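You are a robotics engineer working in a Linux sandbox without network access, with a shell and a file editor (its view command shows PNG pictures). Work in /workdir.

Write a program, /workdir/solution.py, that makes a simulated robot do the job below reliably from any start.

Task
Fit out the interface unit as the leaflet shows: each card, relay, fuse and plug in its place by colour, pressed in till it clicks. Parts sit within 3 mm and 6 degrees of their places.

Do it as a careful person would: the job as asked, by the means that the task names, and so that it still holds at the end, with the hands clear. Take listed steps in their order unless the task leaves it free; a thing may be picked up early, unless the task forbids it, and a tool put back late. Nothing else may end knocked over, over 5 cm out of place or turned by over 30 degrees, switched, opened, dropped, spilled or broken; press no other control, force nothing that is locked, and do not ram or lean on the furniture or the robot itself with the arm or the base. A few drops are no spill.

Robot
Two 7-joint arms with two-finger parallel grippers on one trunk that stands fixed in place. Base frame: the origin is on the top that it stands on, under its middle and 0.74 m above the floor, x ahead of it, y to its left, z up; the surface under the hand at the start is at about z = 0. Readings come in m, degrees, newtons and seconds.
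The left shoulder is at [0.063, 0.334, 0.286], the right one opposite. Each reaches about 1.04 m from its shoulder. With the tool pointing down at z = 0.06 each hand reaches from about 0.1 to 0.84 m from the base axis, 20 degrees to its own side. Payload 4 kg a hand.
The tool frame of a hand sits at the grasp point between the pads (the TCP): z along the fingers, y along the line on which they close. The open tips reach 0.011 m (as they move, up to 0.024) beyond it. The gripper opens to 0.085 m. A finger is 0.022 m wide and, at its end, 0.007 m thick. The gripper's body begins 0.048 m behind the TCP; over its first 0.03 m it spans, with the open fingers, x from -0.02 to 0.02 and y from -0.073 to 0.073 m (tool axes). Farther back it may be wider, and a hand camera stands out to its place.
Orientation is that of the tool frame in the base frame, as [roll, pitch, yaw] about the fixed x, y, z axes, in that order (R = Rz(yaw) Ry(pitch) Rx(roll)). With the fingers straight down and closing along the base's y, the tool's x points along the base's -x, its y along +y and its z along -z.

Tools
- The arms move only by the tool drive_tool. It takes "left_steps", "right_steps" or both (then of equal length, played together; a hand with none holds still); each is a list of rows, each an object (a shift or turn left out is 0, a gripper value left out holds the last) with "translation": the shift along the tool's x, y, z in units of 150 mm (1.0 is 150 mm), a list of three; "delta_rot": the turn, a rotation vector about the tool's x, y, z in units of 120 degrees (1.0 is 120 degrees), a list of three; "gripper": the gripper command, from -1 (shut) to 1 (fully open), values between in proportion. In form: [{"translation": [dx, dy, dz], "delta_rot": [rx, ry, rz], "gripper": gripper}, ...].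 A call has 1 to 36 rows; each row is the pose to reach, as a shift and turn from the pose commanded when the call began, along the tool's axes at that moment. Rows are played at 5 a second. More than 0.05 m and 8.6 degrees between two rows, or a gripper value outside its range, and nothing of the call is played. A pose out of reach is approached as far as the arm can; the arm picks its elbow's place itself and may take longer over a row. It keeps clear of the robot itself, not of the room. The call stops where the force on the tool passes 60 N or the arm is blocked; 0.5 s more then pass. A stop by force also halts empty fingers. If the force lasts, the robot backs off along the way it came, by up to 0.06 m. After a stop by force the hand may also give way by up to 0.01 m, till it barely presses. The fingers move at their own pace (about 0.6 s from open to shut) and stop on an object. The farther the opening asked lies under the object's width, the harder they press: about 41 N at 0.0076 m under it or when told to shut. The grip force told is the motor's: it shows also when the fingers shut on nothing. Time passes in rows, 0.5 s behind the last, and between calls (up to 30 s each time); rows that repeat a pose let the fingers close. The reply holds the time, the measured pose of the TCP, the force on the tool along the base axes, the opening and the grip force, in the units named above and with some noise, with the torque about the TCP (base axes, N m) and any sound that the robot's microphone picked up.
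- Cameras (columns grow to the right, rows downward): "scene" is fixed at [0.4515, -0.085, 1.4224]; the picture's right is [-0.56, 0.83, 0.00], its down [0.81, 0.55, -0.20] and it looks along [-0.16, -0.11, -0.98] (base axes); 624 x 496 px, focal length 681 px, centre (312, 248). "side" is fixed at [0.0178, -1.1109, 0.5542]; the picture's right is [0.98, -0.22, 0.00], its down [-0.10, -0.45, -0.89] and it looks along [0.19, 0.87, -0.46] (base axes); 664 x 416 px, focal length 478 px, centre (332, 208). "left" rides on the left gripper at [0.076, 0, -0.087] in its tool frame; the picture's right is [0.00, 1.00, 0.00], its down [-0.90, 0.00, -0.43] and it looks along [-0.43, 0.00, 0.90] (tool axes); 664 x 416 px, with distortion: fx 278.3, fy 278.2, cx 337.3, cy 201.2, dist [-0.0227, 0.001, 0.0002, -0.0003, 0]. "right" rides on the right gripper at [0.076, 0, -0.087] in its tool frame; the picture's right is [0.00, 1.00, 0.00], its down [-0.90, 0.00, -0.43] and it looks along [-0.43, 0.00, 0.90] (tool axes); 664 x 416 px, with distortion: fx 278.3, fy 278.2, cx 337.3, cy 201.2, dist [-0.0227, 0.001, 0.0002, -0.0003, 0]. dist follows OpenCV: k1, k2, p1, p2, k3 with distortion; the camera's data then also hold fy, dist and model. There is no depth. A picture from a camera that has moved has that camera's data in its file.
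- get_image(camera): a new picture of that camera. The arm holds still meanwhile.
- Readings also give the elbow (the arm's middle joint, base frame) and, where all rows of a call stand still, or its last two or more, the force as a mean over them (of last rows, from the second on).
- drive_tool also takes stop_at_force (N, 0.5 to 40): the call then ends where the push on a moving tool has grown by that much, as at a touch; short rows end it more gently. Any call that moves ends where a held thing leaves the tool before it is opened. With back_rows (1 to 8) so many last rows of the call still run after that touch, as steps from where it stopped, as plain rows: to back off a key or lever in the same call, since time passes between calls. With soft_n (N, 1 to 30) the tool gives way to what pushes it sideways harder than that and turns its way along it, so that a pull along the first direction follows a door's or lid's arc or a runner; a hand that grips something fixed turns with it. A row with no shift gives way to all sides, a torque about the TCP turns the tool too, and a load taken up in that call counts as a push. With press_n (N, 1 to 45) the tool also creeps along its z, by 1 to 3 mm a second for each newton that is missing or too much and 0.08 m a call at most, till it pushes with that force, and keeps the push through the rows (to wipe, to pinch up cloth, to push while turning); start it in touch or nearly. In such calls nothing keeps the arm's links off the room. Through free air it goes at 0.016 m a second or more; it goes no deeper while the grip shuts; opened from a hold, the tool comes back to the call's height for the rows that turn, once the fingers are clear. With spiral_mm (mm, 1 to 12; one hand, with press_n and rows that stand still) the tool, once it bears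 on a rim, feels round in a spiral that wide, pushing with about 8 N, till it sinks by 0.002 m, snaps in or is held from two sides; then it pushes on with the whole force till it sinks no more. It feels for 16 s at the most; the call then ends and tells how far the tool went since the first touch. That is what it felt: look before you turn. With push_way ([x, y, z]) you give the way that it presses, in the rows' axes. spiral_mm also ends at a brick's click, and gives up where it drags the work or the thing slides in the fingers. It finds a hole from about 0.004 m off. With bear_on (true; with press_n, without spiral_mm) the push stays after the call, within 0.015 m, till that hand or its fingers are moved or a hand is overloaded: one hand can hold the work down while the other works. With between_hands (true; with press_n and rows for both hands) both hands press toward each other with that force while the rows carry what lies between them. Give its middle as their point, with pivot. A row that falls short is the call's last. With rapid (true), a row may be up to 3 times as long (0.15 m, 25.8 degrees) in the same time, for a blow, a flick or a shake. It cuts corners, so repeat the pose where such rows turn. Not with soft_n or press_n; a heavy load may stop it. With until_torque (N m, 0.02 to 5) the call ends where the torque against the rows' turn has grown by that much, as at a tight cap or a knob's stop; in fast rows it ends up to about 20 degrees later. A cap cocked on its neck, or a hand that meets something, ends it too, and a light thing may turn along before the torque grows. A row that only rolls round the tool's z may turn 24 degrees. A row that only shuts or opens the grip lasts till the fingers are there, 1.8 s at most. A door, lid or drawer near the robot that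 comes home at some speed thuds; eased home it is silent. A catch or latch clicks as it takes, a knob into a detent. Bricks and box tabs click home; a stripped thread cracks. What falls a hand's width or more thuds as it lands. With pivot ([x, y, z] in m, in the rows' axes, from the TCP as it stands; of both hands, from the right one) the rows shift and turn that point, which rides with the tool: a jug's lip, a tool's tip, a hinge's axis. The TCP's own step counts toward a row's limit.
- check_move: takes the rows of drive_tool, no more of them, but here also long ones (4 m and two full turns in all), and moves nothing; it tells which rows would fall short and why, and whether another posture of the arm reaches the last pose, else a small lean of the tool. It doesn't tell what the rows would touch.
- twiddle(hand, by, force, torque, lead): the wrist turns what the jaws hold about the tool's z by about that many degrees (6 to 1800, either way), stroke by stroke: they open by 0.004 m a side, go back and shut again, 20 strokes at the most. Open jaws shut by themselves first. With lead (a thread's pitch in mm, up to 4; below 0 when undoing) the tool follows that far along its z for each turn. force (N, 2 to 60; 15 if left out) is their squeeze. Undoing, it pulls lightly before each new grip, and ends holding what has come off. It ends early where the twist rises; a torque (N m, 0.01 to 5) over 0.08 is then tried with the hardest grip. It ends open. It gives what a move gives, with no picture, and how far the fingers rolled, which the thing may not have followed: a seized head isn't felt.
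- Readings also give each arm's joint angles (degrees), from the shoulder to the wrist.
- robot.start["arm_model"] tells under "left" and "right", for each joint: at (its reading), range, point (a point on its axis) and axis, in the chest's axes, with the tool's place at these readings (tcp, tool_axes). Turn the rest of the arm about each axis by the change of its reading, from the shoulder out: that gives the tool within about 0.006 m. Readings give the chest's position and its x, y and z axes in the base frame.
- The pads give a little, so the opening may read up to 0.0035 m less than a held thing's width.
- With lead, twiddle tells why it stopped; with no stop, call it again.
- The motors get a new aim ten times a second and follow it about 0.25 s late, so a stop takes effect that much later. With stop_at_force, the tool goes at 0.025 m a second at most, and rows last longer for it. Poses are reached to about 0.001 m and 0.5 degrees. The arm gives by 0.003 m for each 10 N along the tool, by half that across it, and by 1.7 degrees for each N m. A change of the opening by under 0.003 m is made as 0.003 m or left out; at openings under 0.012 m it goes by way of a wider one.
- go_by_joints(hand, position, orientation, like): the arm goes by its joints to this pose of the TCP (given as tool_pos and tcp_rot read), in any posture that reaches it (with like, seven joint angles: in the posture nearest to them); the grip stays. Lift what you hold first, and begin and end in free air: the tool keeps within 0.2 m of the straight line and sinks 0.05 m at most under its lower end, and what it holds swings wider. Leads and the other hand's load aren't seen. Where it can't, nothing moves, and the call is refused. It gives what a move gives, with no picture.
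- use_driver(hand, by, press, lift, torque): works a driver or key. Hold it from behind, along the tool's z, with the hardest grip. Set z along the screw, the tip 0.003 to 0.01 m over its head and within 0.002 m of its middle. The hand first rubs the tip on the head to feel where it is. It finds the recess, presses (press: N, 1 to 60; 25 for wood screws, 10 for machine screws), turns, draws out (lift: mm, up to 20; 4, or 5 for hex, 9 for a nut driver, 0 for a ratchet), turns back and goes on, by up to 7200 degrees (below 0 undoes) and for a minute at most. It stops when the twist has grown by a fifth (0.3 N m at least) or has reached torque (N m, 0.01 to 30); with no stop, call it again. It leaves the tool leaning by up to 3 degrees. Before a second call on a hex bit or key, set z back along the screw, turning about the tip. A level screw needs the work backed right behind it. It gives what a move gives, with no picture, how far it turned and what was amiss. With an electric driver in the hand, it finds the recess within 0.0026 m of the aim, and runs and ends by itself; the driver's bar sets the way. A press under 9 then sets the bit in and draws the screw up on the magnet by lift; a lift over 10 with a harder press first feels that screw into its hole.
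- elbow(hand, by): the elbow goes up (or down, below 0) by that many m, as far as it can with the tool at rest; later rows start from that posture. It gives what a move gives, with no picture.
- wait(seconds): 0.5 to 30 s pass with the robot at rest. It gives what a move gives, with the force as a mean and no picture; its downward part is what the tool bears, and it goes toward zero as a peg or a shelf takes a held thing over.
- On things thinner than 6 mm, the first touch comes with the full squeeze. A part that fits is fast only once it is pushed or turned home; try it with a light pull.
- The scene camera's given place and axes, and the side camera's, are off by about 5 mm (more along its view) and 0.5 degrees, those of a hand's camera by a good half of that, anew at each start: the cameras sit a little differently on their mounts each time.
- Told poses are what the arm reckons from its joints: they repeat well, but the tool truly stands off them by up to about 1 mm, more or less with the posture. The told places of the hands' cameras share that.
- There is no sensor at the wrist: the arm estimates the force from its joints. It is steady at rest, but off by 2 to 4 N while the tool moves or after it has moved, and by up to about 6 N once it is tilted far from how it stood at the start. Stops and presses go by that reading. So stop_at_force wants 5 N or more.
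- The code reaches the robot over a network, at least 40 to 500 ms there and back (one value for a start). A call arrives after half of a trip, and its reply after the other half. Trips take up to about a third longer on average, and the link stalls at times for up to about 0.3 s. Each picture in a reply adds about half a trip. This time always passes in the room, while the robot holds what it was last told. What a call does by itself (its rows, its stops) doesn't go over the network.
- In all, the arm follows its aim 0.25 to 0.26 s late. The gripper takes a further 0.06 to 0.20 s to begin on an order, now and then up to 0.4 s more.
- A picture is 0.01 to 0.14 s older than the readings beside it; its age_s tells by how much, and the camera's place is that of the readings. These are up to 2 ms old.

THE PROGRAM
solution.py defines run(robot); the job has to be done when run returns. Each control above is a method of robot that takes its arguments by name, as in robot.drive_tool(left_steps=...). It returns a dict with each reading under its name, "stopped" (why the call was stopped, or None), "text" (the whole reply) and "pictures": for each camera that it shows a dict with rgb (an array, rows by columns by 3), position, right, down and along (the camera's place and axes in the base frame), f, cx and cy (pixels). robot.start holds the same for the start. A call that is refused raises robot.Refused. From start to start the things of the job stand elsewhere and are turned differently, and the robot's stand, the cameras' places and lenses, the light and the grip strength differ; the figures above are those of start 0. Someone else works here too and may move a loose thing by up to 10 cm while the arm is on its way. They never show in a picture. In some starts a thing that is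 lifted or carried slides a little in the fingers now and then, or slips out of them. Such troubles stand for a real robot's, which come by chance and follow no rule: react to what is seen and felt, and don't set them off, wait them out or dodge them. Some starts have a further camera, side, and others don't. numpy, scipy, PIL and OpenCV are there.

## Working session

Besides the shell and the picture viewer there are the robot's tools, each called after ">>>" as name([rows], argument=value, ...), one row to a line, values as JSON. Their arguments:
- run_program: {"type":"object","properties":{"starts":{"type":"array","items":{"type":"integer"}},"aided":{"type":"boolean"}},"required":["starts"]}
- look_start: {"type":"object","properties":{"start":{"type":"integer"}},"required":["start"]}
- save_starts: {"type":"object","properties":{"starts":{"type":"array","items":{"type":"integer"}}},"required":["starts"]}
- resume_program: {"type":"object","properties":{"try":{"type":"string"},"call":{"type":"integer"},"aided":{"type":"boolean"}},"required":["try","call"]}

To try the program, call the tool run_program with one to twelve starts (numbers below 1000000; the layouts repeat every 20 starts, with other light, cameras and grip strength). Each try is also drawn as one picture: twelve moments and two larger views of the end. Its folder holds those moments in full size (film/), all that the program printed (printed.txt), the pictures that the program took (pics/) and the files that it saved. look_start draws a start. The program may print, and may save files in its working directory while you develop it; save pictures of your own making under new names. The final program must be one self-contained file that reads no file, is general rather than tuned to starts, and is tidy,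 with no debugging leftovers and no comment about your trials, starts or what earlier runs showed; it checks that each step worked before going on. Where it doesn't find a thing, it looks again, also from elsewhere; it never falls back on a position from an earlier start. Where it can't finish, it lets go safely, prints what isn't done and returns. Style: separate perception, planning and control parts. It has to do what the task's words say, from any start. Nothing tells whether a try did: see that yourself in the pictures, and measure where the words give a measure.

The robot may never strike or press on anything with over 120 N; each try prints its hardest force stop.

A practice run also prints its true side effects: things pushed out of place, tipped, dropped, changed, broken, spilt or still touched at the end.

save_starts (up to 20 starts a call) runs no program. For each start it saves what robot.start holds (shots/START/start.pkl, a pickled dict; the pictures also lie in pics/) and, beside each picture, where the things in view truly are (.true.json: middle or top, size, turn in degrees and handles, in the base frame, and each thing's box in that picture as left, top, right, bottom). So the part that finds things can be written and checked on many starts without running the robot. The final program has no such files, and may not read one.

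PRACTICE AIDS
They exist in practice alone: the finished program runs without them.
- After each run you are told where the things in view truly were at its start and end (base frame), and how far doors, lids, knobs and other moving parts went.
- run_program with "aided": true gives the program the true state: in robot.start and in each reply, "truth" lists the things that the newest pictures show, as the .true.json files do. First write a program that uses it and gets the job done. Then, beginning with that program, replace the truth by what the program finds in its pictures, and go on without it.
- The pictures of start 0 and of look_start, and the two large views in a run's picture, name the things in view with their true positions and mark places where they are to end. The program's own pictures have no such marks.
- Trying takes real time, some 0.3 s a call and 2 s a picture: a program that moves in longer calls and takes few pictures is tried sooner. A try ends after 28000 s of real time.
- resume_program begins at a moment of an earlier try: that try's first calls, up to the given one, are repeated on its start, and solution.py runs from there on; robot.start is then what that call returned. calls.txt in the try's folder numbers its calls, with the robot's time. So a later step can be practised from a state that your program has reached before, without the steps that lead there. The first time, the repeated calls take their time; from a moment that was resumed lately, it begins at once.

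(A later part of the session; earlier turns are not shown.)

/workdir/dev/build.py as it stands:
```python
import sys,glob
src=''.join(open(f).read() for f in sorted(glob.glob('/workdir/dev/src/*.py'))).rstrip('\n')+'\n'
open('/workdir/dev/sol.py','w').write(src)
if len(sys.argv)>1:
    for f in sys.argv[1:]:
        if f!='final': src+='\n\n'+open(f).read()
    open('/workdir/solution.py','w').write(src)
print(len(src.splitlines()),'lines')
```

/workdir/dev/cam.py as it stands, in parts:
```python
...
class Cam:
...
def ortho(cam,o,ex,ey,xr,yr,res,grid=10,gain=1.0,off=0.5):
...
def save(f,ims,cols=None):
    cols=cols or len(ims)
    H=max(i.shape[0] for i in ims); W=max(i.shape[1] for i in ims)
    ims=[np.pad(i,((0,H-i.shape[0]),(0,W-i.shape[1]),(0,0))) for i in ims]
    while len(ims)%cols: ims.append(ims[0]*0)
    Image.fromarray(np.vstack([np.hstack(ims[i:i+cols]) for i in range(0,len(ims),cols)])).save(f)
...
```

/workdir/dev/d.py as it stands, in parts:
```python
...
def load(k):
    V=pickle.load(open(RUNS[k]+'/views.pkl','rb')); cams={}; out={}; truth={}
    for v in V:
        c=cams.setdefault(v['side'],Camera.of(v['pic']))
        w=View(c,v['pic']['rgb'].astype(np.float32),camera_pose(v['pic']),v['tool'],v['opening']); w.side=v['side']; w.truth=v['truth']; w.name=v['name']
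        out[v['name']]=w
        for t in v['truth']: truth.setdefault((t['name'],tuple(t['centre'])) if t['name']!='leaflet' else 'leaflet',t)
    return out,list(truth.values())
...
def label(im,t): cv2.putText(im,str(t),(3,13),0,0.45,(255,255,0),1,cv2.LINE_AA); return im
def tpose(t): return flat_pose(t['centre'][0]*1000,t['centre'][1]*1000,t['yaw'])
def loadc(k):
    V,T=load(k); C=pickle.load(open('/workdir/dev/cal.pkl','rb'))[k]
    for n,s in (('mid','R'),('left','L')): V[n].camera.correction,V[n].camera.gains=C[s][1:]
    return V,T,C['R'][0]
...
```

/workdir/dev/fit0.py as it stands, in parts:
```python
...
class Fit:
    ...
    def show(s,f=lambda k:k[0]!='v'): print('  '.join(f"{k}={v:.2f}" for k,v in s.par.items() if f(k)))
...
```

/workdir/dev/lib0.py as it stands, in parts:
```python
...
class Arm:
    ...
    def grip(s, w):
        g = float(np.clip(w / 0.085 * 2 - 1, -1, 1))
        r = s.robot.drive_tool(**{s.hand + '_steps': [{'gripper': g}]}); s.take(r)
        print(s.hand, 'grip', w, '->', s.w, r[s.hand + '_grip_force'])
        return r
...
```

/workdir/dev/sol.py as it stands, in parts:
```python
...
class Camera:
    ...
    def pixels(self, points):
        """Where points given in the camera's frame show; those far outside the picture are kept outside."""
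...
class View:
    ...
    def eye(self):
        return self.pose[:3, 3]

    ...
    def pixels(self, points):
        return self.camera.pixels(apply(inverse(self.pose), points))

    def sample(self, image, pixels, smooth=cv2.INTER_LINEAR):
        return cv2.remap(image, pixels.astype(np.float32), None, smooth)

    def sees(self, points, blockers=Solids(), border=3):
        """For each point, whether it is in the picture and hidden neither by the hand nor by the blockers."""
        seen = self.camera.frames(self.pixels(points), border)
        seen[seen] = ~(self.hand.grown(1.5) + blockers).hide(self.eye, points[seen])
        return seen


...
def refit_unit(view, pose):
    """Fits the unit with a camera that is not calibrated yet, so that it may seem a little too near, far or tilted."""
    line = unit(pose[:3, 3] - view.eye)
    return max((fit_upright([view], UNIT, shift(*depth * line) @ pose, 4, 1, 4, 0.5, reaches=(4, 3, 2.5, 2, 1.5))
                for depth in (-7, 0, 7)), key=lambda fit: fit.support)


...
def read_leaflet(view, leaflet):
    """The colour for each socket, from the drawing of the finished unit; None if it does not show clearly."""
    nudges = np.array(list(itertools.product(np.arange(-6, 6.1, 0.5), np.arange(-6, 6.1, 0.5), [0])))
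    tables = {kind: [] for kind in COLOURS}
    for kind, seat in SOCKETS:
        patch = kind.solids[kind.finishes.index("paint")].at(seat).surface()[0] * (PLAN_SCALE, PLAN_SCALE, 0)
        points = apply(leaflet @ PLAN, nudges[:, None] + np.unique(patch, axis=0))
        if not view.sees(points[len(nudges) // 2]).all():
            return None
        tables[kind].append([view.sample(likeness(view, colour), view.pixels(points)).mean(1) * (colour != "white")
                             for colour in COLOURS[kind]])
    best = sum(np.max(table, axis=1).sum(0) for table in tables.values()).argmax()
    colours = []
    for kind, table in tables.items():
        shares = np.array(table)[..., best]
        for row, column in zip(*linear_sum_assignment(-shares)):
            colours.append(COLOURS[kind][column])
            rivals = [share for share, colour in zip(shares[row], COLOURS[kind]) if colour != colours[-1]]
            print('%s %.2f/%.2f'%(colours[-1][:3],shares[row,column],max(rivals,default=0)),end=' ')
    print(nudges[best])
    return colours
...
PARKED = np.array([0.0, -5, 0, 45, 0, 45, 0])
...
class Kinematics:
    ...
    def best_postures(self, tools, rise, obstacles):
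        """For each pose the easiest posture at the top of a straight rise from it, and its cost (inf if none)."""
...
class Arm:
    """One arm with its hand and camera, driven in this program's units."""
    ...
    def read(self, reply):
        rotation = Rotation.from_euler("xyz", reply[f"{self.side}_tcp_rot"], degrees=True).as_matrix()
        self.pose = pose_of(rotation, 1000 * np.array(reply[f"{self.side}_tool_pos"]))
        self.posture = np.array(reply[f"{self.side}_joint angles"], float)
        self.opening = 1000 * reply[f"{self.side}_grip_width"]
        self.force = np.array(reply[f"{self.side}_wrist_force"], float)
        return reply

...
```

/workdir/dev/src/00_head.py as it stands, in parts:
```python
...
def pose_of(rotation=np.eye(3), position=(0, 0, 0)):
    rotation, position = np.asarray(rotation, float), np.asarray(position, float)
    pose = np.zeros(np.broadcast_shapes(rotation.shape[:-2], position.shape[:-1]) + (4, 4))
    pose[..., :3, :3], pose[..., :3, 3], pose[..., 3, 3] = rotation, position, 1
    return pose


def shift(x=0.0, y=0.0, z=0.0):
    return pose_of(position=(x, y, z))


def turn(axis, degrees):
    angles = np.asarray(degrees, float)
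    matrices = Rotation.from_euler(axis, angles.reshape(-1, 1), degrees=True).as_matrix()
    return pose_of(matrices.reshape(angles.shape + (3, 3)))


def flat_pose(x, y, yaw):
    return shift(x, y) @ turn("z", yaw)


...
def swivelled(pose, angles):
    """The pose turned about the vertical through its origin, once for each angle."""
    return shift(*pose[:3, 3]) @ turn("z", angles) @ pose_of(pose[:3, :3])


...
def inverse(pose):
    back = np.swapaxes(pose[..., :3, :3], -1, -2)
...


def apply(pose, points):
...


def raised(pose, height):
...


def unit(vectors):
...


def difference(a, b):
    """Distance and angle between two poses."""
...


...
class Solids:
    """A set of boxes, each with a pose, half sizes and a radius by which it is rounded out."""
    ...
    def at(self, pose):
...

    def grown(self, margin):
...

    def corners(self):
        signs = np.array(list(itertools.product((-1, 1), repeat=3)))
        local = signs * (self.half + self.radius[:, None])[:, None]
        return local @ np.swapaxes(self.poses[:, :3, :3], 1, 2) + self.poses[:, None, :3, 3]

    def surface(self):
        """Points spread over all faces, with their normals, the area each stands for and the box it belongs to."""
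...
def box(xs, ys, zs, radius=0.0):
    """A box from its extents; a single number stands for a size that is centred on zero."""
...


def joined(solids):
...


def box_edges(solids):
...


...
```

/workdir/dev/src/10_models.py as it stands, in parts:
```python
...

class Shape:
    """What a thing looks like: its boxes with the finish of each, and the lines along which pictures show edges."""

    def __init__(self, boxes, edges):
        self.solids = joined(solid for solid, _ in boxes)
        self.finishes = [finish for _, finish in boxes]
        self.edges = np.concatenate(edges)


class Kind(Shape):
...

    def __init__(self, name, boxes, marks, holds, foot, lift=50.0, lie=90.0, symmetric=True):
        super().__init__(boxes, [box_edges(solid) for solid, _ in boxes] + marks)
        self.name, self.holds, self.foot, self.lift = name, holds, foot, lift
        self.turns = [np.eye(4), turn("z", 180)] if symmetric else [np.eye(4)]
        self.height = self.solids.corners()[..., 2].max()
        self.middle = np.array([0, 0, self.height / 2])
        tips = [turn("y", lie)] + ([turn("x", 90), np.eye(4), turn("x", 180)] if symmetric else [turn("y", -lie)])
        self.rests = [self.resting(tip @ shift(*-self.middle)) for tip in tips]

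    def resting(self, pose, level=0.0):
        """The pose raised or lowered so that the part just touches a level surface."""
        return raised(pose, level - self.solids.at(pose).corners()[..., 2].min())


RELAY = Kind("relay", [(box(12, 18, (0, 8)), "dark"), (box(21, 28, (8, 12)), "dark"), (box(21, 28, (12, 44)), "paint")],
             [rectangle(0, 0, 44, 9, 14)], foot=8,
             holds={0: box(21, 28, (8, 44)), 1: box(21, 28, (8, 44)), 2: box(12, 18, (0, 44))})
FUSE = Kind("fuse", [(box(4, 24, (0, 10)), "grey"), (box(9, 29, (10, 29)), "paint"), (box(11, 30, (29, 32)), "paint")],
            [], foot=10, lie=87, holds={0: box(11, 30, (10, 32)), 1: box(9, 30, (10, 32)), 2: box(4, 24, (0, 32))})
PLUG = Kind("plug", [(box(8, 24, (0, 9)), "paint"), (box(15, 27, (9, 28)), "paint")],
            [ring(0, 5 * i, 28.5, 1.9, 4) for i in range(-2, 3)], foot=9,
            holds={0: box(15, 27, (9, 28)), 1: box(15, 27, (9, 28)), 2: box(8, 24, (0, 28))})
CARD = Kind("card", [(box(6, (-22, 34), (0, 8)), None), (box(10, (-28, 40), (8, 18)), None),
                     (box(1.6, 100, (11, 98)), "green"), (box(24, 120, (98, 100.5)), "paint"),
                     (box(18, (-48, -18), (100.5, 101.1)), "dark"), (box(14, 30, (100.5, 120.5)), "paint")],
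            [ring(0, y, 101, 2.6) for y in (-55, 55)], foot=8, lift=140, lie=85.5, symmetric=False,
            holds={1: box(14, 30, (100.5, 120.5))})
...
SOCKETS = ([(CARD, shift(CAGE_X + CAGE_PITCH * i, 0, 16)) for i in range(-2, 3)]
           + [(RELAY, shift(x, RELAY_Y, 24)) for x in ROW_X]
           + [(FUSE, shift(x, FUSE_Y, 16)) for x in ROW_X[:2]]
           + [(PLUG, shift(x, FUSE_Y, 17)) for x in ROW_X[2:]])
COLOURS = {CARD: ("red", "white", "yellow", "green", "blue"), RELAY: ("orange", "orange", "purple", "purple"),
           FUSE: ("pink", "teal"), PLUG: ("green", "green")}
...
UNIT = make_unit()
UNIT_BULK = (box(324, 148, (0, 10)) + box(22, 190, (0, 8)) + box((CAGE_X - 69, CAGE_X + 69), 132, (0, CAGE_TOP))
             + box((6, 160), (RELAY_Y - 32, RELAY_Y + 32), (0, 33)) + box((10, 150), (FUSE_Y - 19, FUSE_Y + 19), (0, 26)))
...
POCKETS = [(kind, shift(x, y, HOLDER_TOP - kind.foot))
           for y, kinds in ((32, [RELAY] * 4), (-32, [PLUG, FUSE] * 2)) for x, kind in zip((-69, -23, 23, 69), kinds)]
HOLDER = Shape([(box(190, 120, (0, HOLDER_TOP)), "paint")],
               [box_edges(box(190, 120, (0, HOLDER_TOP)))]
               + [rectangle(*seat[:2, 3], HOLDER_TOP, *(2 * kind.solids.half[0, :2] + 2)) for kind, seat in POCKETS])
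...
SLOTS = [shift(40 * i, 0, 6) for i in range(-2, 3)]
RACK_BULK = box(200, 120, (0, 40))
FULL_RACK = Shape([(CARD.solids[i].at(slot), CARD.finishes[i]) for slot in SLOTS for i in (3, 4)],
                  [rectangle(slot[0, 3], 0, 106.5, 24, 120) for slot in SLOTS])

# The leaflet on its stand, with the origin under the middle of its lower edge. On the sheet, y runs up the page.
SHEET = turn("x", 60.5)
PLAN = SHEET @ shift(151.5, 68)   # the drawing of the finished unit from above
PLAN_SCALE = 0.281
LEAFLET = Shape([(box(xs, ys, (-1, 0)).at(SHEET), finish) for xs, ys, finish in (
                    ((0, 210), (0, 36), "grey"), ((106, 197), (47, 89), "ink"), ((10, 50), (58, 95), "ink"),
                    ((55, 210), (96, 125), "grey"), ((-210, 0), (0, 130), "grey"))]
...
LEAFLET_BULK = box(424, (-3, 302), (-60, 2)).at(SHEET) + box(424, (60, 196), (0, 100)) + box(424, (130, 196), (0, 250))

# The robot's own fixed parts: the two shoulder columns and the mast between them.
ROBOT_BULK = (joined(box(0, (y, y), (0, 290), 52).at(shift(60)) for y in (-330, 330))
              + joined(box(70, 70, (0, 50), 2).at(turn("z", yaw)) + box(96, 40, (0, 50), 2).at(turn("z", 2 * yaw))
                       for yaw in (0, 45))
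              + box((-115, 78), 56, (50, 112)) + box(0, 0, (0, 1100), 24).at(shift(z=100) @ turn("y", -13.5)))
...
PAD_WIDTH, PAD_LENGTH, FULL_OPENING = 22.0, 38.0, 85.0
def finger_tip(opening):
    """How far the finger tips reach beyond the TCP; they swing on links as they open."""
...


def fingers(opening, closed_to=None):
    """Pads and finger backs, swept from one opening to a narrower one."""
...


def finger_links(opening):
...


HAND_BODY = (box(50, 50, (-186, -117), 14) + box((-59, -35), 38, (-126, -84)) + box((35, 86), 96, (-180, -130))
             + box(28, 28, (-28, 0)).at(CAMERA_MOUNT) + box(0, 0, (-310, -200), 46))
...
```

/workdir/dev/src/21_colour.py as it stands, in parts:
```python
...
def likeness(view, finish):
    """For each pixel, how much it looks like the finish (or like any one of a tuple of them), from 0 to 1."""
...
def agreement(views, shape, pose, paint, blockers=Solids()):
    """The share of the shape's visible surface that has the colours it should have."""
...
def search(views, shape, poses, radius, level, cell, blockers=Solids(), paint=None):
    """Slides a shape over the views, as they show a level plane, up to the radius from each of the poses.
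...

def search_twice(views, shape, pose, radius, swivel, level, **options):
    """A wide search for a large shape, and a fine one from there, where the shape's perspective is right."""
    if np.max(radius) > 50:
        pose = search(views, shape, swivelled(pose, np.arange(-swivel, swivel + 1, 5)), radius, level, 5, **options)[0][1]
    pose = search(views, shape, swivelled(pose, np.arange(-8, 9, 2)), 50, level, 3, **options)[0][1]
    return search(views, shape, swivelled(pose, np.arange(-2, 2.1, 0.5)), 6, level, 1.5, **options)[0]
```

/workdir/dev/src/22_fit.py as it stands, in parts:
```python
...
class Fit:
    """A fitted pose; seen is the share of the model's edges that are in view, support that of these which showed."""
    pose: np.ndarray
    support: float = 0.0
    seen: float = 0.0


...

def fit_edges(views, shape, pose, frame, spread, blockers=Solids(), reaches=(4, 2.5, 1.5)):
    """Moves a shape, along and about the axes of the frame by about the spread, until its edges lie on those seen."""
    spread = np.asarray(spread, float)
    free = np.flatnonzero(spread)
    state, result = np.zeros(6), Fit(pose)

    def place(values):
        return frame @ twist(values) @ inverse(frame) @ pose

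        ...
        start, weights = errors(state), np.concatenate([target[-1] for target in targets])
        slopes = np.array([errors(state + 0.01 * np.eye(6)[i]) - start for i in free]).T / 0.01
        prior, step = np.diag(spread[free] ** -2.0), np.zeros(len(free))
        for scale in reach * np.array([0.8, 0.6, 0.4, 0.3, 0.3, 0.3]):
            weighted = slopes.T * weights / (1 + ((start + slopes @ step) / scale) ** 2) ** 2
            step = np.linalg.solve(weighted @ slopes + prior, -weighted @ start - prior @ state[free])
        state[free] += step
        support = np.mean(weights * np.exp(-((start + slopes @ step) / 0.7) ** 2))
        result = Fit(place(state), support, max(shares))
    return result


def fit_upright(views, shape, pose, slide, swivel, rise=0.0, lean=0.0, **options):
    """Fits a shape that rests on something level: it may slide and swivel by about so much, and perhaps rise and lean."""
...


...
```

```bash
cd /workdir && python3 - <<'EOF'
s=open('dev/src/10_models.py').read()
a=s.index('RACK_BULK = box'); b=s.index('# The leaflet on its stand')
s=s[:a]+'''RACK_BULK = box(200, 120, (0, 40))


def rack_with_cards(slots):
    boxes = [(CARD.solids[i].at(slot), finish) for slot in slots for i, finish in ((2, None), (3, "paint"))]
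    return Shape([(RACK_BULK, None if len(slots) > 3 else "rose")] + boxes,
                 [box_edges(RACK_BULK)] + [box_edges(CARD.solids[3].at(slot)) for slot in slots])


'''+s[b:]
s=s.replace('PLAN_SCALE = 0.281','PLAN_SCALE = 0.279')
s=s.replace('lift=50.0','lift=70.0')
s=s.replace('''# The robot's own fixed parts''','''# The bench as seen from the unit, which is bolted to its middle: its top, the wall at its left and the rail at its back.
BENCH_TOP = box(4000, 4000, (-100, 0))
BENCH_AREA = ((-590, 590), (-400, 370))
BENCH_BORDERS = box((-1200, -610), 3000, (0, 1500)) + box(3000, (380, 800), (0, 300))

# Room that is kept free while the things on the bench have not been located.
ROOM_FOR_SMALL_PARTS = box(4000, 4000, (0, 55))
ROOM_FOR_ANYTHING = box(4000, 4000, (0, 135)) + box(4000, (0, 310), (-300, 0)).at(shift(0, 60) @ SHEET)

# The robot's own fixed parts''')
open('dev/src/10_models.py','w').write(s)

s=open('dev/src/21_colour.py').read()
a=s.index('def search_twice')
s=s[:a]+'''def search_widely(views, shape, pose, radius, swivel, level, **options):
    """A wide search for a large shape, and finer ones from there, where the shape's perspective is right."""
    pose = search(views, shape, swivelled(pose, np.arange(-swivel, swivel + 1, 5)), radius, level, 5, **options)[0][1]
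    pose = search(views, shape, swivelled(pose, np.arange(-8, 9, 2)), 50, level, 3, **options)[0][1]
    return search(views, shape, swivelled(pose, np.arange(-2, 2.1, 0.5)), 6, level, 2, **options)[0][1]


'''
open('dev/src/21_colour.py','w').write(s)

s=open('dev/src/22_fit.py').read()
s=s.replace('''    """A fitted pose; seen is the share of the model's edges that are in view, support that of these which showed."""
    pose: np.ndarray
    support: float = 0.0
    seen: float = 0.0
''','''    """A fitted pose, with three shares that tell how far to trust it."""
    pose: np.ndarray
    seen: float = 0.0        # of the model's edges, those in view
    support: float = 0.0     # of the edges in view, those that showed
    agreement: float = 0.0   # of the surface in view, what has the right colour

    @property
    def merit(self):
        return self.support * self.agreement
''')
s=s.replace('blockers=Solids(), reaches=(4, 2.5, 1.5)):','paint=None, blockers=Solids(), reaches=(4, 2.5, 1.5)):')
s=s.replace('''        result = Fit(place(state), support, max(shares))
    return result''','''        result = Fit(place(state), max(shares), support)
    result.agreement = agreement(views, shape, result.pose, paint, blockers)
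    return result''')
open('dev/src/22_fit.py','w').write(s)
EOF
cat > dev/src/23_find.py <<'EOF'
# ======================================================================================================================
# Perception: finding the things of the job
# ======================================================================================================================


@dataclass(eq=False)
class Part:
    kind: Kind
    colour: str
    pose: np.ndarray
    loose: bool = False   # it rests on a level top instead of standing in a pocket, slot or socket

    def __str__(self):
        return f"{self.colour} {self.kind.name}"

    @property
    def centre(self):
        return apply(self.pose, self.kind.middle)

    @property
    def bulk(self):
        return self.kind.solids.at(self.pose)


def best_of(fits):
    return max(fits, key=lambda fit: fit.merit)


def locate_unit(view):
    return refit_unit(view, search_widely([view], UNIT, flat_pose(320, 0, -90), (200, 400), 180, 28, blockers=ROBOT_BULK))


def refit_unit(view, pose):
    """Fits the unit with a camera that is not calibrated yet, so that it may seem a little too near, far or tilted."""
    line = unit(pose[:3, 3] - view.eye)
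    return max((fit_upright([view], UNIT, shift(*depth * line) @ pose, 4, 1, 4, 0.5, reaches=(4, 3, 2.5, 2, 1.5))
                for depth in (-7, 0, 7)), key=lambda fit: fit.support)


def locate(views, shape, near, radius, swivel, level, **options):
    """The pose of a large thing that stands on the bench within the radius of a pose; None if it does not show."""
    fit = fit_upright(views, shape, search_widely(views, shape, near, radius, swivel, level, **options), 4, 1.5, **options)
    return fit.pose if fit.support > 0.2 and fit.agreement > 0.5 else None


def read_leaflet(view, leaflet):
    """The colour for each socket, from the drawing of the finished unit; None if it does not show clearly."""
    nudges = np.array(list(itertools.product(np.arange(-6, 6.1, 0.5), np.arange(-6, 6.1, 0.5), [0])))
    tables = {kind: [] for kind in COLOURS}
    for kind, seat in SOCKETS:
        patch = kind.solids[kind.finishes.index("paint")].surface()[0] * (0.6, 0.9, 0)
        points = apply(leaflet @ PLAN, nudges[:, None] + apply(seat, np.unique(patch, axis=0)) * (PLAN_SCALE, PLAN_SCALE, 0))
        if not view.sees(points[len(nudges) // 2]).all():
            return None
        tables[kind].append([view.sample(likeness(view, colour), view.pixels(points)).mean(1) * (colour != "white")
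                             for colour in COLOURS[kind]])
    nudge = sum(np.max(table, axis=1).sum(0) for table in tables.values()).argmax()
    colours = []
    for kind, table in tables.items():
        shares = np.array(table)[..., nudge]
        for row, column in zip(*linear_sum_assignment(-shares)):
            colours.append(COLOURS[kind][column])
            if colours[-1] != "white" and shares[row, column] < max(0.1, shares[row].max()):
                return None
    return colours


def recognise(views, kind, poses, blockers):
    """The part that stands in about one of the poses, in a pocket or slot; None if there is none."""
    fits = [fit_upright(views, kind, pose, 2, 1.5, 0.3, 1.5, paint=COLOURS[kind], blockers=blockers) for pose in poses]
    fit = best_of(fits)
    shares = {colour: agreement(views, kind, fit.pose, colour, blockers) for colour in COLOURS[kind]}
    colour = max(shares, key=shares.get)
    return Part(kind, colour, fit.pose) if fit.support > 0.3 and shares[colour] > 0.45 else None


def parts_in_holder(views, holder, blockers):
    """The holder's pose, the right way round, and the parts that stand in it."""
    holder = best_of(fit_upright(views, HOLDER, holder @ flip, 3, 1.5, paint="rose", blockers=blockers)
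                     for flip in HALF_TURNS).pose
    found = [recognise(views, kind, [holder @ seat], blockers + HOLDER.solids.at(holder)) for kind, seat in POCKETS]
    return holder, [part for part in found if part]


def cards_in_rack(views, rack, slots, blockers):
    """The rack's pose and the cards that stand in it, given the slots that are thought to be filled."""
    rack = fit_upright(views, rack_with_cards(slots), rack, 3, 1.5, paint=COLOURS[CARD], blockers=blockers).pose
    found = []
    for slot in SLOTS:
        around = joined(CARD.solids.at(other) for other in slots if other is not slot) + RACK_BULK
        found.append(recognise(views, CARD, [rack @ slot @ flip for flip in HALF_TURNS], blockers + around.at(rack)))
    return rack, [card for card in found if card]


def spot_paint(views, colour, spots, blockers):
    """Places in a level grid of spots, clearest first, where the views show a patch of the colour."""
    cover = np.zeros(spots.shape[:2], np.float32)
    for view in views:
        values = view.sample(likeness(view, colour), view.pixels(spots))
        values[values > 0] *= view.sees(spots[values > 0], blockers)
        cover = np.maximum(cover, cv2.blur(values, (7, 7)))
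    places = []
    while cover.max() > 0.2 and len(places) < 5:
        places.append(spots[np.unravel_index(cover.argmax(), cover.shape)])
        cover[np.linalg.norm(spots - places[-1], axis=-1) < 30] = 0
    return places


def identify_loose(views, kind, colour, place, blockers):
    """Fits of a part that rests on the bench near the place, in each way that its colours allow, best first."""
    poses = np.concatenate([shift(*place[:2]) @ turn("z", np.arange(0, 360, 10)) @ rest for rest in kind.rests])
    cell = max(1.0, kind.height / 50)
    matches, guesses = search(views, kind, poses, 22 * cell, 12, cell, blockers, colour), []
    for score, pose in matches:
        if score > 0.6 * matches[0][0] and len(guesses) < 8 and not any(kind.alike(pose, other) for other in guesses):
            guesses.append(pose)
    fits = [fit_upright(views, kind, pose, 2, 5, paint=colour, blockers=blockers) for pose in guesses]
    return sorted(fits, key=lambda fit: -fit.merit)


def refit_part(view, part, blockers):
    """Fits a part again from close by, where it may seem up to a few millimetres from where it was thought to be."""
    nudges = [(0, 0), (3, 0), (-3, 0), (0, 3), (0, -3)]
    return best_of(fit_upright([view], part.kind, shift(*nudge) @ part.pose, 2, 2.5, 0.3, 0.3 if part.loose else 1.5,
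                               paint=part.colour, blockers=blockers) for nudge in nudges)


def fit_held(view, part, grip):
    """Fits the part between the fingers, where it can only shift along the pads and swing about them."""
    pads = view.tool @ shift(z=finger_tip(view.opening) - 10)
    expected = inverse(pads) @ view.tool @ inverse(grip)

    def fit_from(x, z, swing, spread):
        pose = pads @ shift(x, 0, z) @ turn("y", swing) @ expected
        return fit_edges([view], part.kind, pose, pads, (spread, 0.3, spread, 0.2, 2 * spread, 0.2), paint=part.colour)

    unmoved = fit_from(0, 0, 0, 0.8)
    slid = best_of(fit_from(*start, 2) for start in itertools.product((-4, 0, 4), (-3, 1, 5), (-6, 0, 6)))
    return slid if slid.merit > 1.15 * unmoved.merit else unmoved


# ======================================================================================================================
# Perception: what is known about the bench
# ======================================================================================================================


@dataclass
class Bench:
    unit: np.ndarray = None
    leaflet: np.ndarray = None
    holder: np.ndarray = None
    rack: np.ndarray = None
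    parts: list = field(default_factory=list)     # those that wait to be fitted
    fitted: dict = field(default_factory=dict)    # by the number of the socket
    unexplored: Solids = field(default_factory=lambda: box(4000, 4000, (0, 280)))

    def things(self, without=None):
        """All that stands on the bench and may hide something."""
        fixtures = ((UNIT_BULK, self.unit), (LEAFLET_BULK, self.leaflet), (HOLDER.solids, self.holder),
                    (RACK_BULK, self.rack))
        return (ROBOT_BULK + joined(bulk.at(pose) for bulk, pose in fixtures if pose is not None)
                + joined(part.bulk for part in self.parts + list(self.fitted.values()) if part is not without))

    def obstacles(self, without=None):
        borders = BENCH_BORDERS.at(flat_pose(320, -185, -90) if self.unit is None else self.unit)
        return self.things(without) + BENCH_TOP + borders + self.unexplored

    def spots(self, cell, level):
        """A level grid over the bench top."""
        xs, ys = np.meshgrid(*(np.arange(*span, cell) for span in BENCH_AREA))
        return apply(self.unit, np.stack([xs, ys, np.full(xs.shape, level)], axis=-1))


EOF
python3 - <<'EOF'
s=open('/workdir/dev/src/10_models.py').read()
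s=s.replace('''self.turns = [np.eye(4), turn("z", 180)] if symmetric else [np.eye(4)]''','''self.turns = HALF_TURNS if symmetric else HALF_TURNS[:1]''')
s=s.replace('''

class Shape:''','''
HALF_TURNS = turn("z", [0, 180])


class Shape:''',1)
s=s.replace('''    def resting(''','''    def alike(self, a, b):
        """Whether two poses show the part turned about the same way."""
        return any(difference(a @ flip, b)[1] < 25 for flip in self.turns)

    def resting(''')
open('/workdir/dev/src/10_models.py','w').write(s)
EOF
cat > dev/src/33_grip.py <<'EOF'
# ======================================================================================================================
# Planning: grips, and transfers of a part from one place to another
# ======================================================================================================================

GRIP_PLAY = 10.0     # how much wider than a part the fingers are as they come down around it
LEAST_GAP = 1.4      # between the fingers and anything that they must not touch
MOST_TILT = 58.0     # of the tool from the vertical


@dataclass(eq=False)
class Grip:
    pose: np.ndarray   # of the tool in the part's frame
    width: float
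    cost: float


@dataclass(eq=False)
class Transfer:
    """A way to take a part to a target pose, with the postures above both ends."""
    arm: "Arm"
    grip: Grip
    target: np.ndarray
    above_source: np.ndarray
    above_target: np.ndarray
    cost: float
    staged: bool = False   # the target is a free place on the bench


@lru_cache(maxsize=None)
def grip_table(kind, axis):
    """Tool poses (angles x offsets) that close along an axis of the part, and how much of it the pads then cover."""
    hold = kind.holds[axis]
    middle = hold.poses[0] @ pose_of(np.roll(np.eye(3), axis - 1, axis=0))
    half = np.roll(hold.half[0], 1 - axis)
    tip = finger_tip(2 * half[1])
    offsets = [(x, 0, depth - tip) for x in range(-9, 10, 3) for depth in np.arange(-6, 18, 1.0)]
    poses = turn("y", np.arange(0, 360, 5))[:, None] @ pose_of(position=offsets)
    section = np.array([(x, 0, z, 1) for x in np.linspace(-0.95, 0.95, 20) * half[0]
                        for z in np.linspace(-0.95, 0.95, 20) * half[2]])
    x, _, z, _ = np.moveaxis(inverse(poses).astype(np.float32) @ section.T.astype(np.float32), -2, 0)
    covered = (np.abs(x) < PAD_WIDTH / 2) & (z < tip) & (z > tip - PAD_LENGTH)
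    return middle @ poses, 4 * half[0] * half[2] * covered.mean(-1)


def tilts(tools):
    return np.degrees(np.arccos(np.clip(-tools[..., 2, 2], -1, 1)))


def fitting_grips(kind, ends):
    """Grips whose fingers keep clear at all the ends, each of which is a pose of the part with the obstacles there."""
    grips = []
    for axis, hold in kind.holds.items():
        if any(abs(pose[2, axis]) > 0.3 for pose, _ in ends):
            continue
        width = 2 * hold.half[0, axis]
        poses, areas = grip_table(kind, axis)
        leans = np.array([tilts(pose @ poses) for pose, _ in ends])
        costs = 1.5 * np.log(400 / np.clip(areas, 1, 400)) + 0.5 * ((leans / 45) ** 2).sum(0) + areas / 4000
        costs[(areas < 40) | (leans > MOST_TILT).any(0)] = np.inf
        jaws = fingers(width + GRIP_PLAY, width) + finger_links(width + GRIP_PLAY).grown(1.5)
        flanges = kind.solids[kind.solids.half[:, axis] > width / 2 + 3]
        for pose, obstacles in ends:
            left = np.isfinite(costs)
            around = obstacles.near(apply(pose, kind.middle), 190) + flanges.at(pose)
            gaps = around.gaps((pose @ poses[left])[:, None] @ jaws.poses, jaws, 5)
            costs[left] += np.where(gaps < LEAST_GAP, np.inf, 0.12 * (5 - gaps))
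        for row, offset in enumerate(costs.argmin(1)):
            if np.isfinite(costs[row, offset]):
                grips += [Grip(poses[row, offset] @ flip, width, costs[row, offset]) for flip in HALF_TURNS]
    return grips


def reach_costs(arm, grips, poses, lift, obstacles):
    """For a part in each of the poses and each of the grips: the posture above it, and its cost (inf if none)."""
    tools = (poses[:, None] @ np.array([grip.pose for grip in grips])).reshape(-1, 4, 4)
    postures, costs = arm.kinematics.best_postures(tools, lift, obstacles)
    left = np.isfinite(costs)
    gaps = obstacles.gaps(tools[left, None] @ HAND_BODY.poses, HAND_BODY, 20)
    costs[left] += np.where(gaps < 6, np.inf, (20 - gaps) / 14)
    return postures.reshape(len(poses), len(grips), 7), costs.reshape(len(poses), len(grips))


def transfers(arm, kind, grips, source, targets, obstacles, most=None):
    """The ways in which an arm can take a part from the source to any of the targets, with the given grips."""
    if not grips:
        return []
    (starts,), (costs,) = reach_costs(arm, grips, source[None], kind.lift, obstacles)
    costs = costs + [grip.cost for grip in grips]
    chosen = [i for i in np.argsort(costs)[:most] if np.isfinite(costs[i])]
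    if not chosen:
        return []
    ends, end_costs = reach_costs(arm, [grips[i] for i in chosen], targets, kind.lift, obstacles)
    totals = costs[chosen] + end_costs + np.abs(ends - starts[chosen]).max(-1) / 250
    return [Transfer(arm, grips[chosen[j]], targets[i], starts[chosen[j]], ends[i, j], totals[i, j])
            for i, j in zip(*np.nonzero(np.isfinite(totals)))]


def free_places(bench, part, count=14):
    """Places on the bench, spread out and as near the part as may be, with room for it and the fingers."""
    spots = bench.spots(20, 0.0)[2:-2, 2:-2].reshape(-1, 3)
    room = box(0, 0, (0, 40))
    gaps = bench.things(part).gaps(pose_of(position=spots)[:, None] @ room.poses, room, 150)
    costs = np.linalg.norm(spots - part.centre, axis=1) / 4 - np.minimum(gaps, 110)
    costs[gaps < 0.7 * part.kind.height + 35] = np.inf
    places = []
    while len(places) < count and np.isfinite(costs.min()):
        places.append(spots[costs.argmin()])
        costs[np.linalg.norm(spots - places[-1], axis=1) < 75] = np.inf
    return places


def plan_direct(part, seat, bench, workspaces):
    """Transfers straight into the socket. The workspaces give the obstacles for each arm."""
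    plans = []
    for target in seat @ part.kind.turns:
        grips = fitting_grips(part.kind, [(part.pose, bench.obstacles(part)), (target, bench.obstacles(part))])
        for arm, obstacles in workspaces.items():
            plans += transfers(arm, part.kind, grips, part.pose, target[None], obstacles)
    return plans


def plan_staged(part, seat, bench, workspaces):
    """Transfers that lay the part on a free place, turned so that it can be taken into the socket from there."""
    kind, plans = part.kind, []
    layings = np.concatenate([shift(*place) @ turn("z", np.arange(0, 360, 30)) for place in free_places(bench, part)])
    for rest in kind.lyings:
        places, onward = layings @ rest, {}
        grips = fitting_grips(kind, [(part.pose, bench.obstacles(part)), (rest, BENCH_TOP)])
        for target in seat @ kind.turns if grips else []:
            onward_grips = fitting_grips(kind, [(target, bench.obstacles(part)), (rest, BENCH_TOP)])
            for arm, obstacles in workspaces.items():
                for way in transfers(arm, kind, onward_grips, target, places, obstacles, most=4):
                    onward[way.target.tobytes()] = min(way.cost, onward.get(way.target.tobytes(), np.inf))
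        good = sorted(places, key=lambda place: onward.get(place.tobytes(), np.inf))[:min(40, len(onward))]
        for arm, obstacles in workspaces.items() if good else []:
            for way in transfers(arm, kind, grips, part.pose, np.array(good), obstacles, most=8):
                way.cost, way.staged = onward[way.target.tobytes()] + 0.4 * way.cost + 1, True
                plans.append(way)
    return plans


EOF
python3 - <<'EOF'
s=open('/workdir/dev/src/10_models.py').read()
s=s.replace('''        tips = [turn("y", lie)] + ([turn("x", 90), np.eye(4), turn("x", 180)] if symmetric else [turn("y", -lie)])
        self.rests = [self.resting(tip @ shift(*-self.middle)) for tip in tips]
''','''        self.lyings = [self.resting(turn("y", lie) @ flip) for flip in HALF_TURNS]
        self.rests = self.lyings[:1] + [self.resting(turn("x", a)) for a in (0, 90, 180)] if symmetric else self.lyings
''')
a=s.index('    def resting('); b=s.index('RELAY = Kind')
s=s[:a]+'''    def resting(self, rotation):
        """The pose in which the part, turned so, rests on the bench with its middle over the origin."""
        pose = rotation @ shift(*-self.middle)
        return raised(pose, -self.solids.at(pose).corners()[..., 2].min())


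'''+s[b:]
open('/workdir/dev/src/10_models.py','w').write(s)
s=open('/workdir/dev/src/00_head.py').read()
s=s.replace('''    def corners(self):''','''    def near(self, point, distance):
        local = ((point - self.poses[:, :3, 3])[:, None] @ self.poses[:, :3, :3])[:, 0]
        return self[np.linalg.norm(local - np.clip(local, -self.half, self.half), axis=1) < distance + self.radius]

    def corners(self):''')
open('/workdir/dev/src/00_head.py','w').write(s)
EOF
cat > dev/w.py <<'EOF'
from d import *
KN={'relay':RELAY,'fuse':FUSE,'plug':PLUG,'card':CARD}
WANT=['red','white','yellow','green','blue','orange','purple','purple','orange','pink','teal','green','green']
class FakeRobot:
    def __init__(s,k):
        s.start=pickle.load(open('/workdir/shots/%d/start.pkl'%k,'rb'))
def true_part(t):
    kind=KN[t['name'].split()[-1]]; col=t['name'].split()[0]; c=np.array(t['centre'])*1000
    if t['tilt']>45:
        yaw=t['yaw']+(0 if kind is RELAY else 180)
        return Part(kind,col,flat_pose(c[0],c[1],yaw)@kind.lyings[0],True)
    return Part(kind,col,shift(z=6 if kind is CARD else 16-kind.foot)@tpose(t))
def world(k):
    V,T,U=loadc(k)
    g=lambda n:tpose([t for t in T if t['name']==n][0])
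    b=Bench(U,g('leaflet')@shift(0,-96.5),g('relay holder'),g('red plug-in card'),[true_part(t) for t in T if t['name'].split()[-1] in KN],{},Solids())
    r=FakeRobot(k)
    return b,[Arm(r,s) for s in ('left','right')]
EOF
cat > dev/t.py <<'EOF'
from w import *
for k in map(int,sys.argv[1:]):
    b,arms=world(k); o=''
    for i,((kind,seat),col) in enumerate(zip(SOCKETS,WANT)):
        part=[p for p in b.parts if p.kind is kind and p.colour==col][0]
        ws={a:b.obstacles(part)+o2.kinematics.bulk(PARKED,85) for a,o2 in (arms,arms[::-1])}
        t=time.process_time()
        P=sorted(plan_direct(part,b.unit@seat,b,ws),key=lambda p:p.cost)
        if not P or P[0].cost>7.5:
            P=sorted(P+plan_staged(part,b.unit@seat,b,ws),key=lambda p:p.cost)
        if P:
            p=P[0]; o+=' %s%s%s%.1f(%.1f %d/%d)'%(kind.name[0],p.arm.side[0].upper(),'*' if p.staged else '',p.cost,p.grip.cost,tilts(part.pose@p.grip.pose),tilts(p.target@p.grip.pose))
        else: o+=' %s NONE'%part
        if time.process_time()-t>3: o+='[%ds]'%(time.process_time()-t)
        b.parts.remove(part); part.pose=b.unit@seat; b.fitted[i]=part
    print(k,o)
EOF
nproc; python3 dev/t.py 0 1 2
```

```text
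2
0  cL1.2(1.1 0/0) cL1.2(1.1 0/0) cR1.3(1.1 0/0) cL1.2(1.1 0/0) cL1.3(1.1 0/0) rR0.6(0.1 4/4) rR0.5(0.1 0/0) rR0.5(0.1 0/0) rR2.8(1.8 35/54) pink fuse NONE fR1.0(0.5 15/14) pR6.3(4.4 49/40) pR5.1(4.1 44/45)
1  cR1.5(1.1 4/4) cR1.3(1.1 0/0) cL2.1(1.1 4/4) cR1.4(1.1 4/4) cR1.8(1.4 15/15) rR3.2(1.8 35/54) rL0.2(0.1 0/0) rL0.3(0.1 0/0) rR3.3(1.8 44/45) pink fuse NONE fL0.5(0.3 0/0) pL0.7(0.6 0/0) pL5.8(3.6 54/34)
2  cR1.6(1.3 15/15) cR1.3(1.1 4/4) cL1.8(1.1 4/4) cR1.5(1.3 9/10) cL2.1(1.1 4/4) rL0.7(0.1 0/0) rL0.2(0.1 0/0) rL0.3(0.1 0/0) rR*4.4(0.3 0/0) pink fuse NONE teal fuse NONE pL0.7(0.6 0/0) pL*7.0(1.8 15/15)
```

```bash
cd /workdir && sed -i 's/for x in range(-9, 10, 3) for depth in np.arange(-6, 18, 1.0)/for x in range(-14, 15, 2) for depth in np.arange(-4, 16, 1.0)/' dev/src/33_grip.py && cat > dev/t2.py <<'EOF'
from w import *
b,arms=world(2)
b.parts=[]
for kind,i in ((FUSE,10),(PLUG,12),(RELAY,8)):
    poses,areas=grip_table(kind,1)
    w=2*kind.holds[1].half[0,1]
    jaws=fingers(w+10,w)
    rest=kind.lyings[0]; seat=b.unit@SOCKETS[i][1]
    for a in range(72):
        t0,t1=tilts(rest@poses[a,0]),tilts(seat@poses[a,0])
        if max(t0,t1)>66: continue
        g0=BENCH_TOP.gaps((rest@poses[a])[:,None]@jaws.poses,jaws,9); g1=b.obstacles().gaps((seat@poses[a])[:,None]@jaws.poses,jaws,9)
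        print(kind.name,int(t0),int(t1),[int((areas[a]*(g0>x)*(g1>y)).max()) for x,y in ((1.4,1.4),(0.5,1.4),(0.5,0.5),(0.5,-3))])
EOF
python3 dev/t2.py; python3 dev/t.py 0 1 2
```

```text
fuse 22 65 [59, 77, 77, 89]
fuse 26 60 [47, 62, 62, 91]
fuse 32 55 [48, 51, 61, 76]
fuse 37 50 [51, 64, 64, 73]
fuse 42 45 [48, 57, 71, 71]
fuse 46 40 [52, 63, 63, 67]
fuse 52 35 [52, 62, 72, 72]
fuse 57 30 [48, 66, 66, 73]
fuse 62 25 [60, 71, 78, 87]
plug 24 65 [108, 125, 134, 183]
plug 29 60 [96, 116, 116, 178]
plug 35 55 [79, 97, 118, 158]
plug 39 50 [79, 98, 118, 143]
plug 44 45 [80, 100, 114, 160]
plug 49 40 [84, 100, 117, 139]
plug 54 35 [92, 99, 108, 153]
plug 59 30 [94, 109, 123, 167]
plug 64 25 [109, 124, 124, 166]
relay 24 65 [343, 366, 366, 372]
relay 29 60 [342, 360, 360, 360]
relay 35 55 [338, 360, 360, 364]
relay 39 50 [334, 351, 357, 362]
relay 44 45 [345, 368, 368, 368]
relay 49 40 [332, 378, 378, 378]
relay 54 35 [338, 379, 379, 400]
relay 59 30 [357, 378, 379, 425]
relay 64 25 [376, 412, 412, 442]
0  cL1.2(1.1 0/0) cL1.2(1.1 0/0) cR1.3(1.1 0/0) cL1.2(1.1 0/0) cL1.3(1.1 0/0) rR0.5(0.1 0/0)[3s] rR0.5(0.1 0/0) rR0.5(0.1 0/0) rR2.7(1.7 44/45) pink fuse NONE fR1.0(0.7 20/20) pR6.2(4.3 49/40) pR5.1(4.0 44/45)
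1  cR1.5(1.1 4/4) cR1.3(1.1 0/0) cR2.0(1.5 20/20) cR1.4(1.1 4/4) cR1.8(1.4 15/15) rR3.2(1.8 35/54) rL0.2(0.1 0/0) rL0.3(0.1 0/0) rR3.2(1.7 44/45) pink fuse NONE fL0.4(0.2 0/0) pL0.6(0.5 0/0) pL5.8(3.6 54/34)
2  cR1.7(1.3 15/15) cR1.3(1.1 4/4) cL1.8(1.1 4/4) cR1.5(1.3 9/10) cL2.1(1.1 4/4) rL0.6(0.1 0/0)[3s] rL0.2(0.1 0/0) rL0.3(0.1 0/0) rR*4.4(0.3 0/0) pink fuse NONE teal fuse NONE pL0.6(0.5 0/0) pL*6.9(1.7 15/15)
```

```bash
cd /workdir && cat > dev/t2.py <<'EOF'
from d import *
from cam import Cam,ortho
ims=[]
for f in ('cv0','cv2','rv0','rv2','pv0','pv2'):
    d=pickle.load(open('/workdir/runs/006_start2/%s.pkl'%f,'rb'))
    p,R,w=d['other']; c=Cam(d['pic'])
    loc=R.T@(c.p-p); print(f,w,loc.round(3))
    if abs(loc[0])>abs(loc[1]): im=ortho(c,p+R[:,0]*np.sign(loc[0])*0.012,R[:,1],R[:,2],(-85,85),(-110,35),0.27,10,1.9)
    else: im=ortho(c,p+R[:,1]*np.sign(loc[1])*0.05,R[:,0],R[:,2],(-85,85),(-110,35),0.27,10,1.9)
    ims.append(label(im,(f,w)))
save('/workdir/view/a.png',ims,3)
EOF
python3 dev/t2.py
```

```text
cv0 0.0139 [0.   0.22 0.06]
cv2 0.0139 [-0.22 -0.    0.06]
rv0 0.0281 [-0.19 -0.    0.03]
rv2 0.0281 [0.   0.19 0.03]
pv0 0.0269 [-0.19  0.    0.03]
pv2 0.0269 [0.   0.19 0.03]
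```

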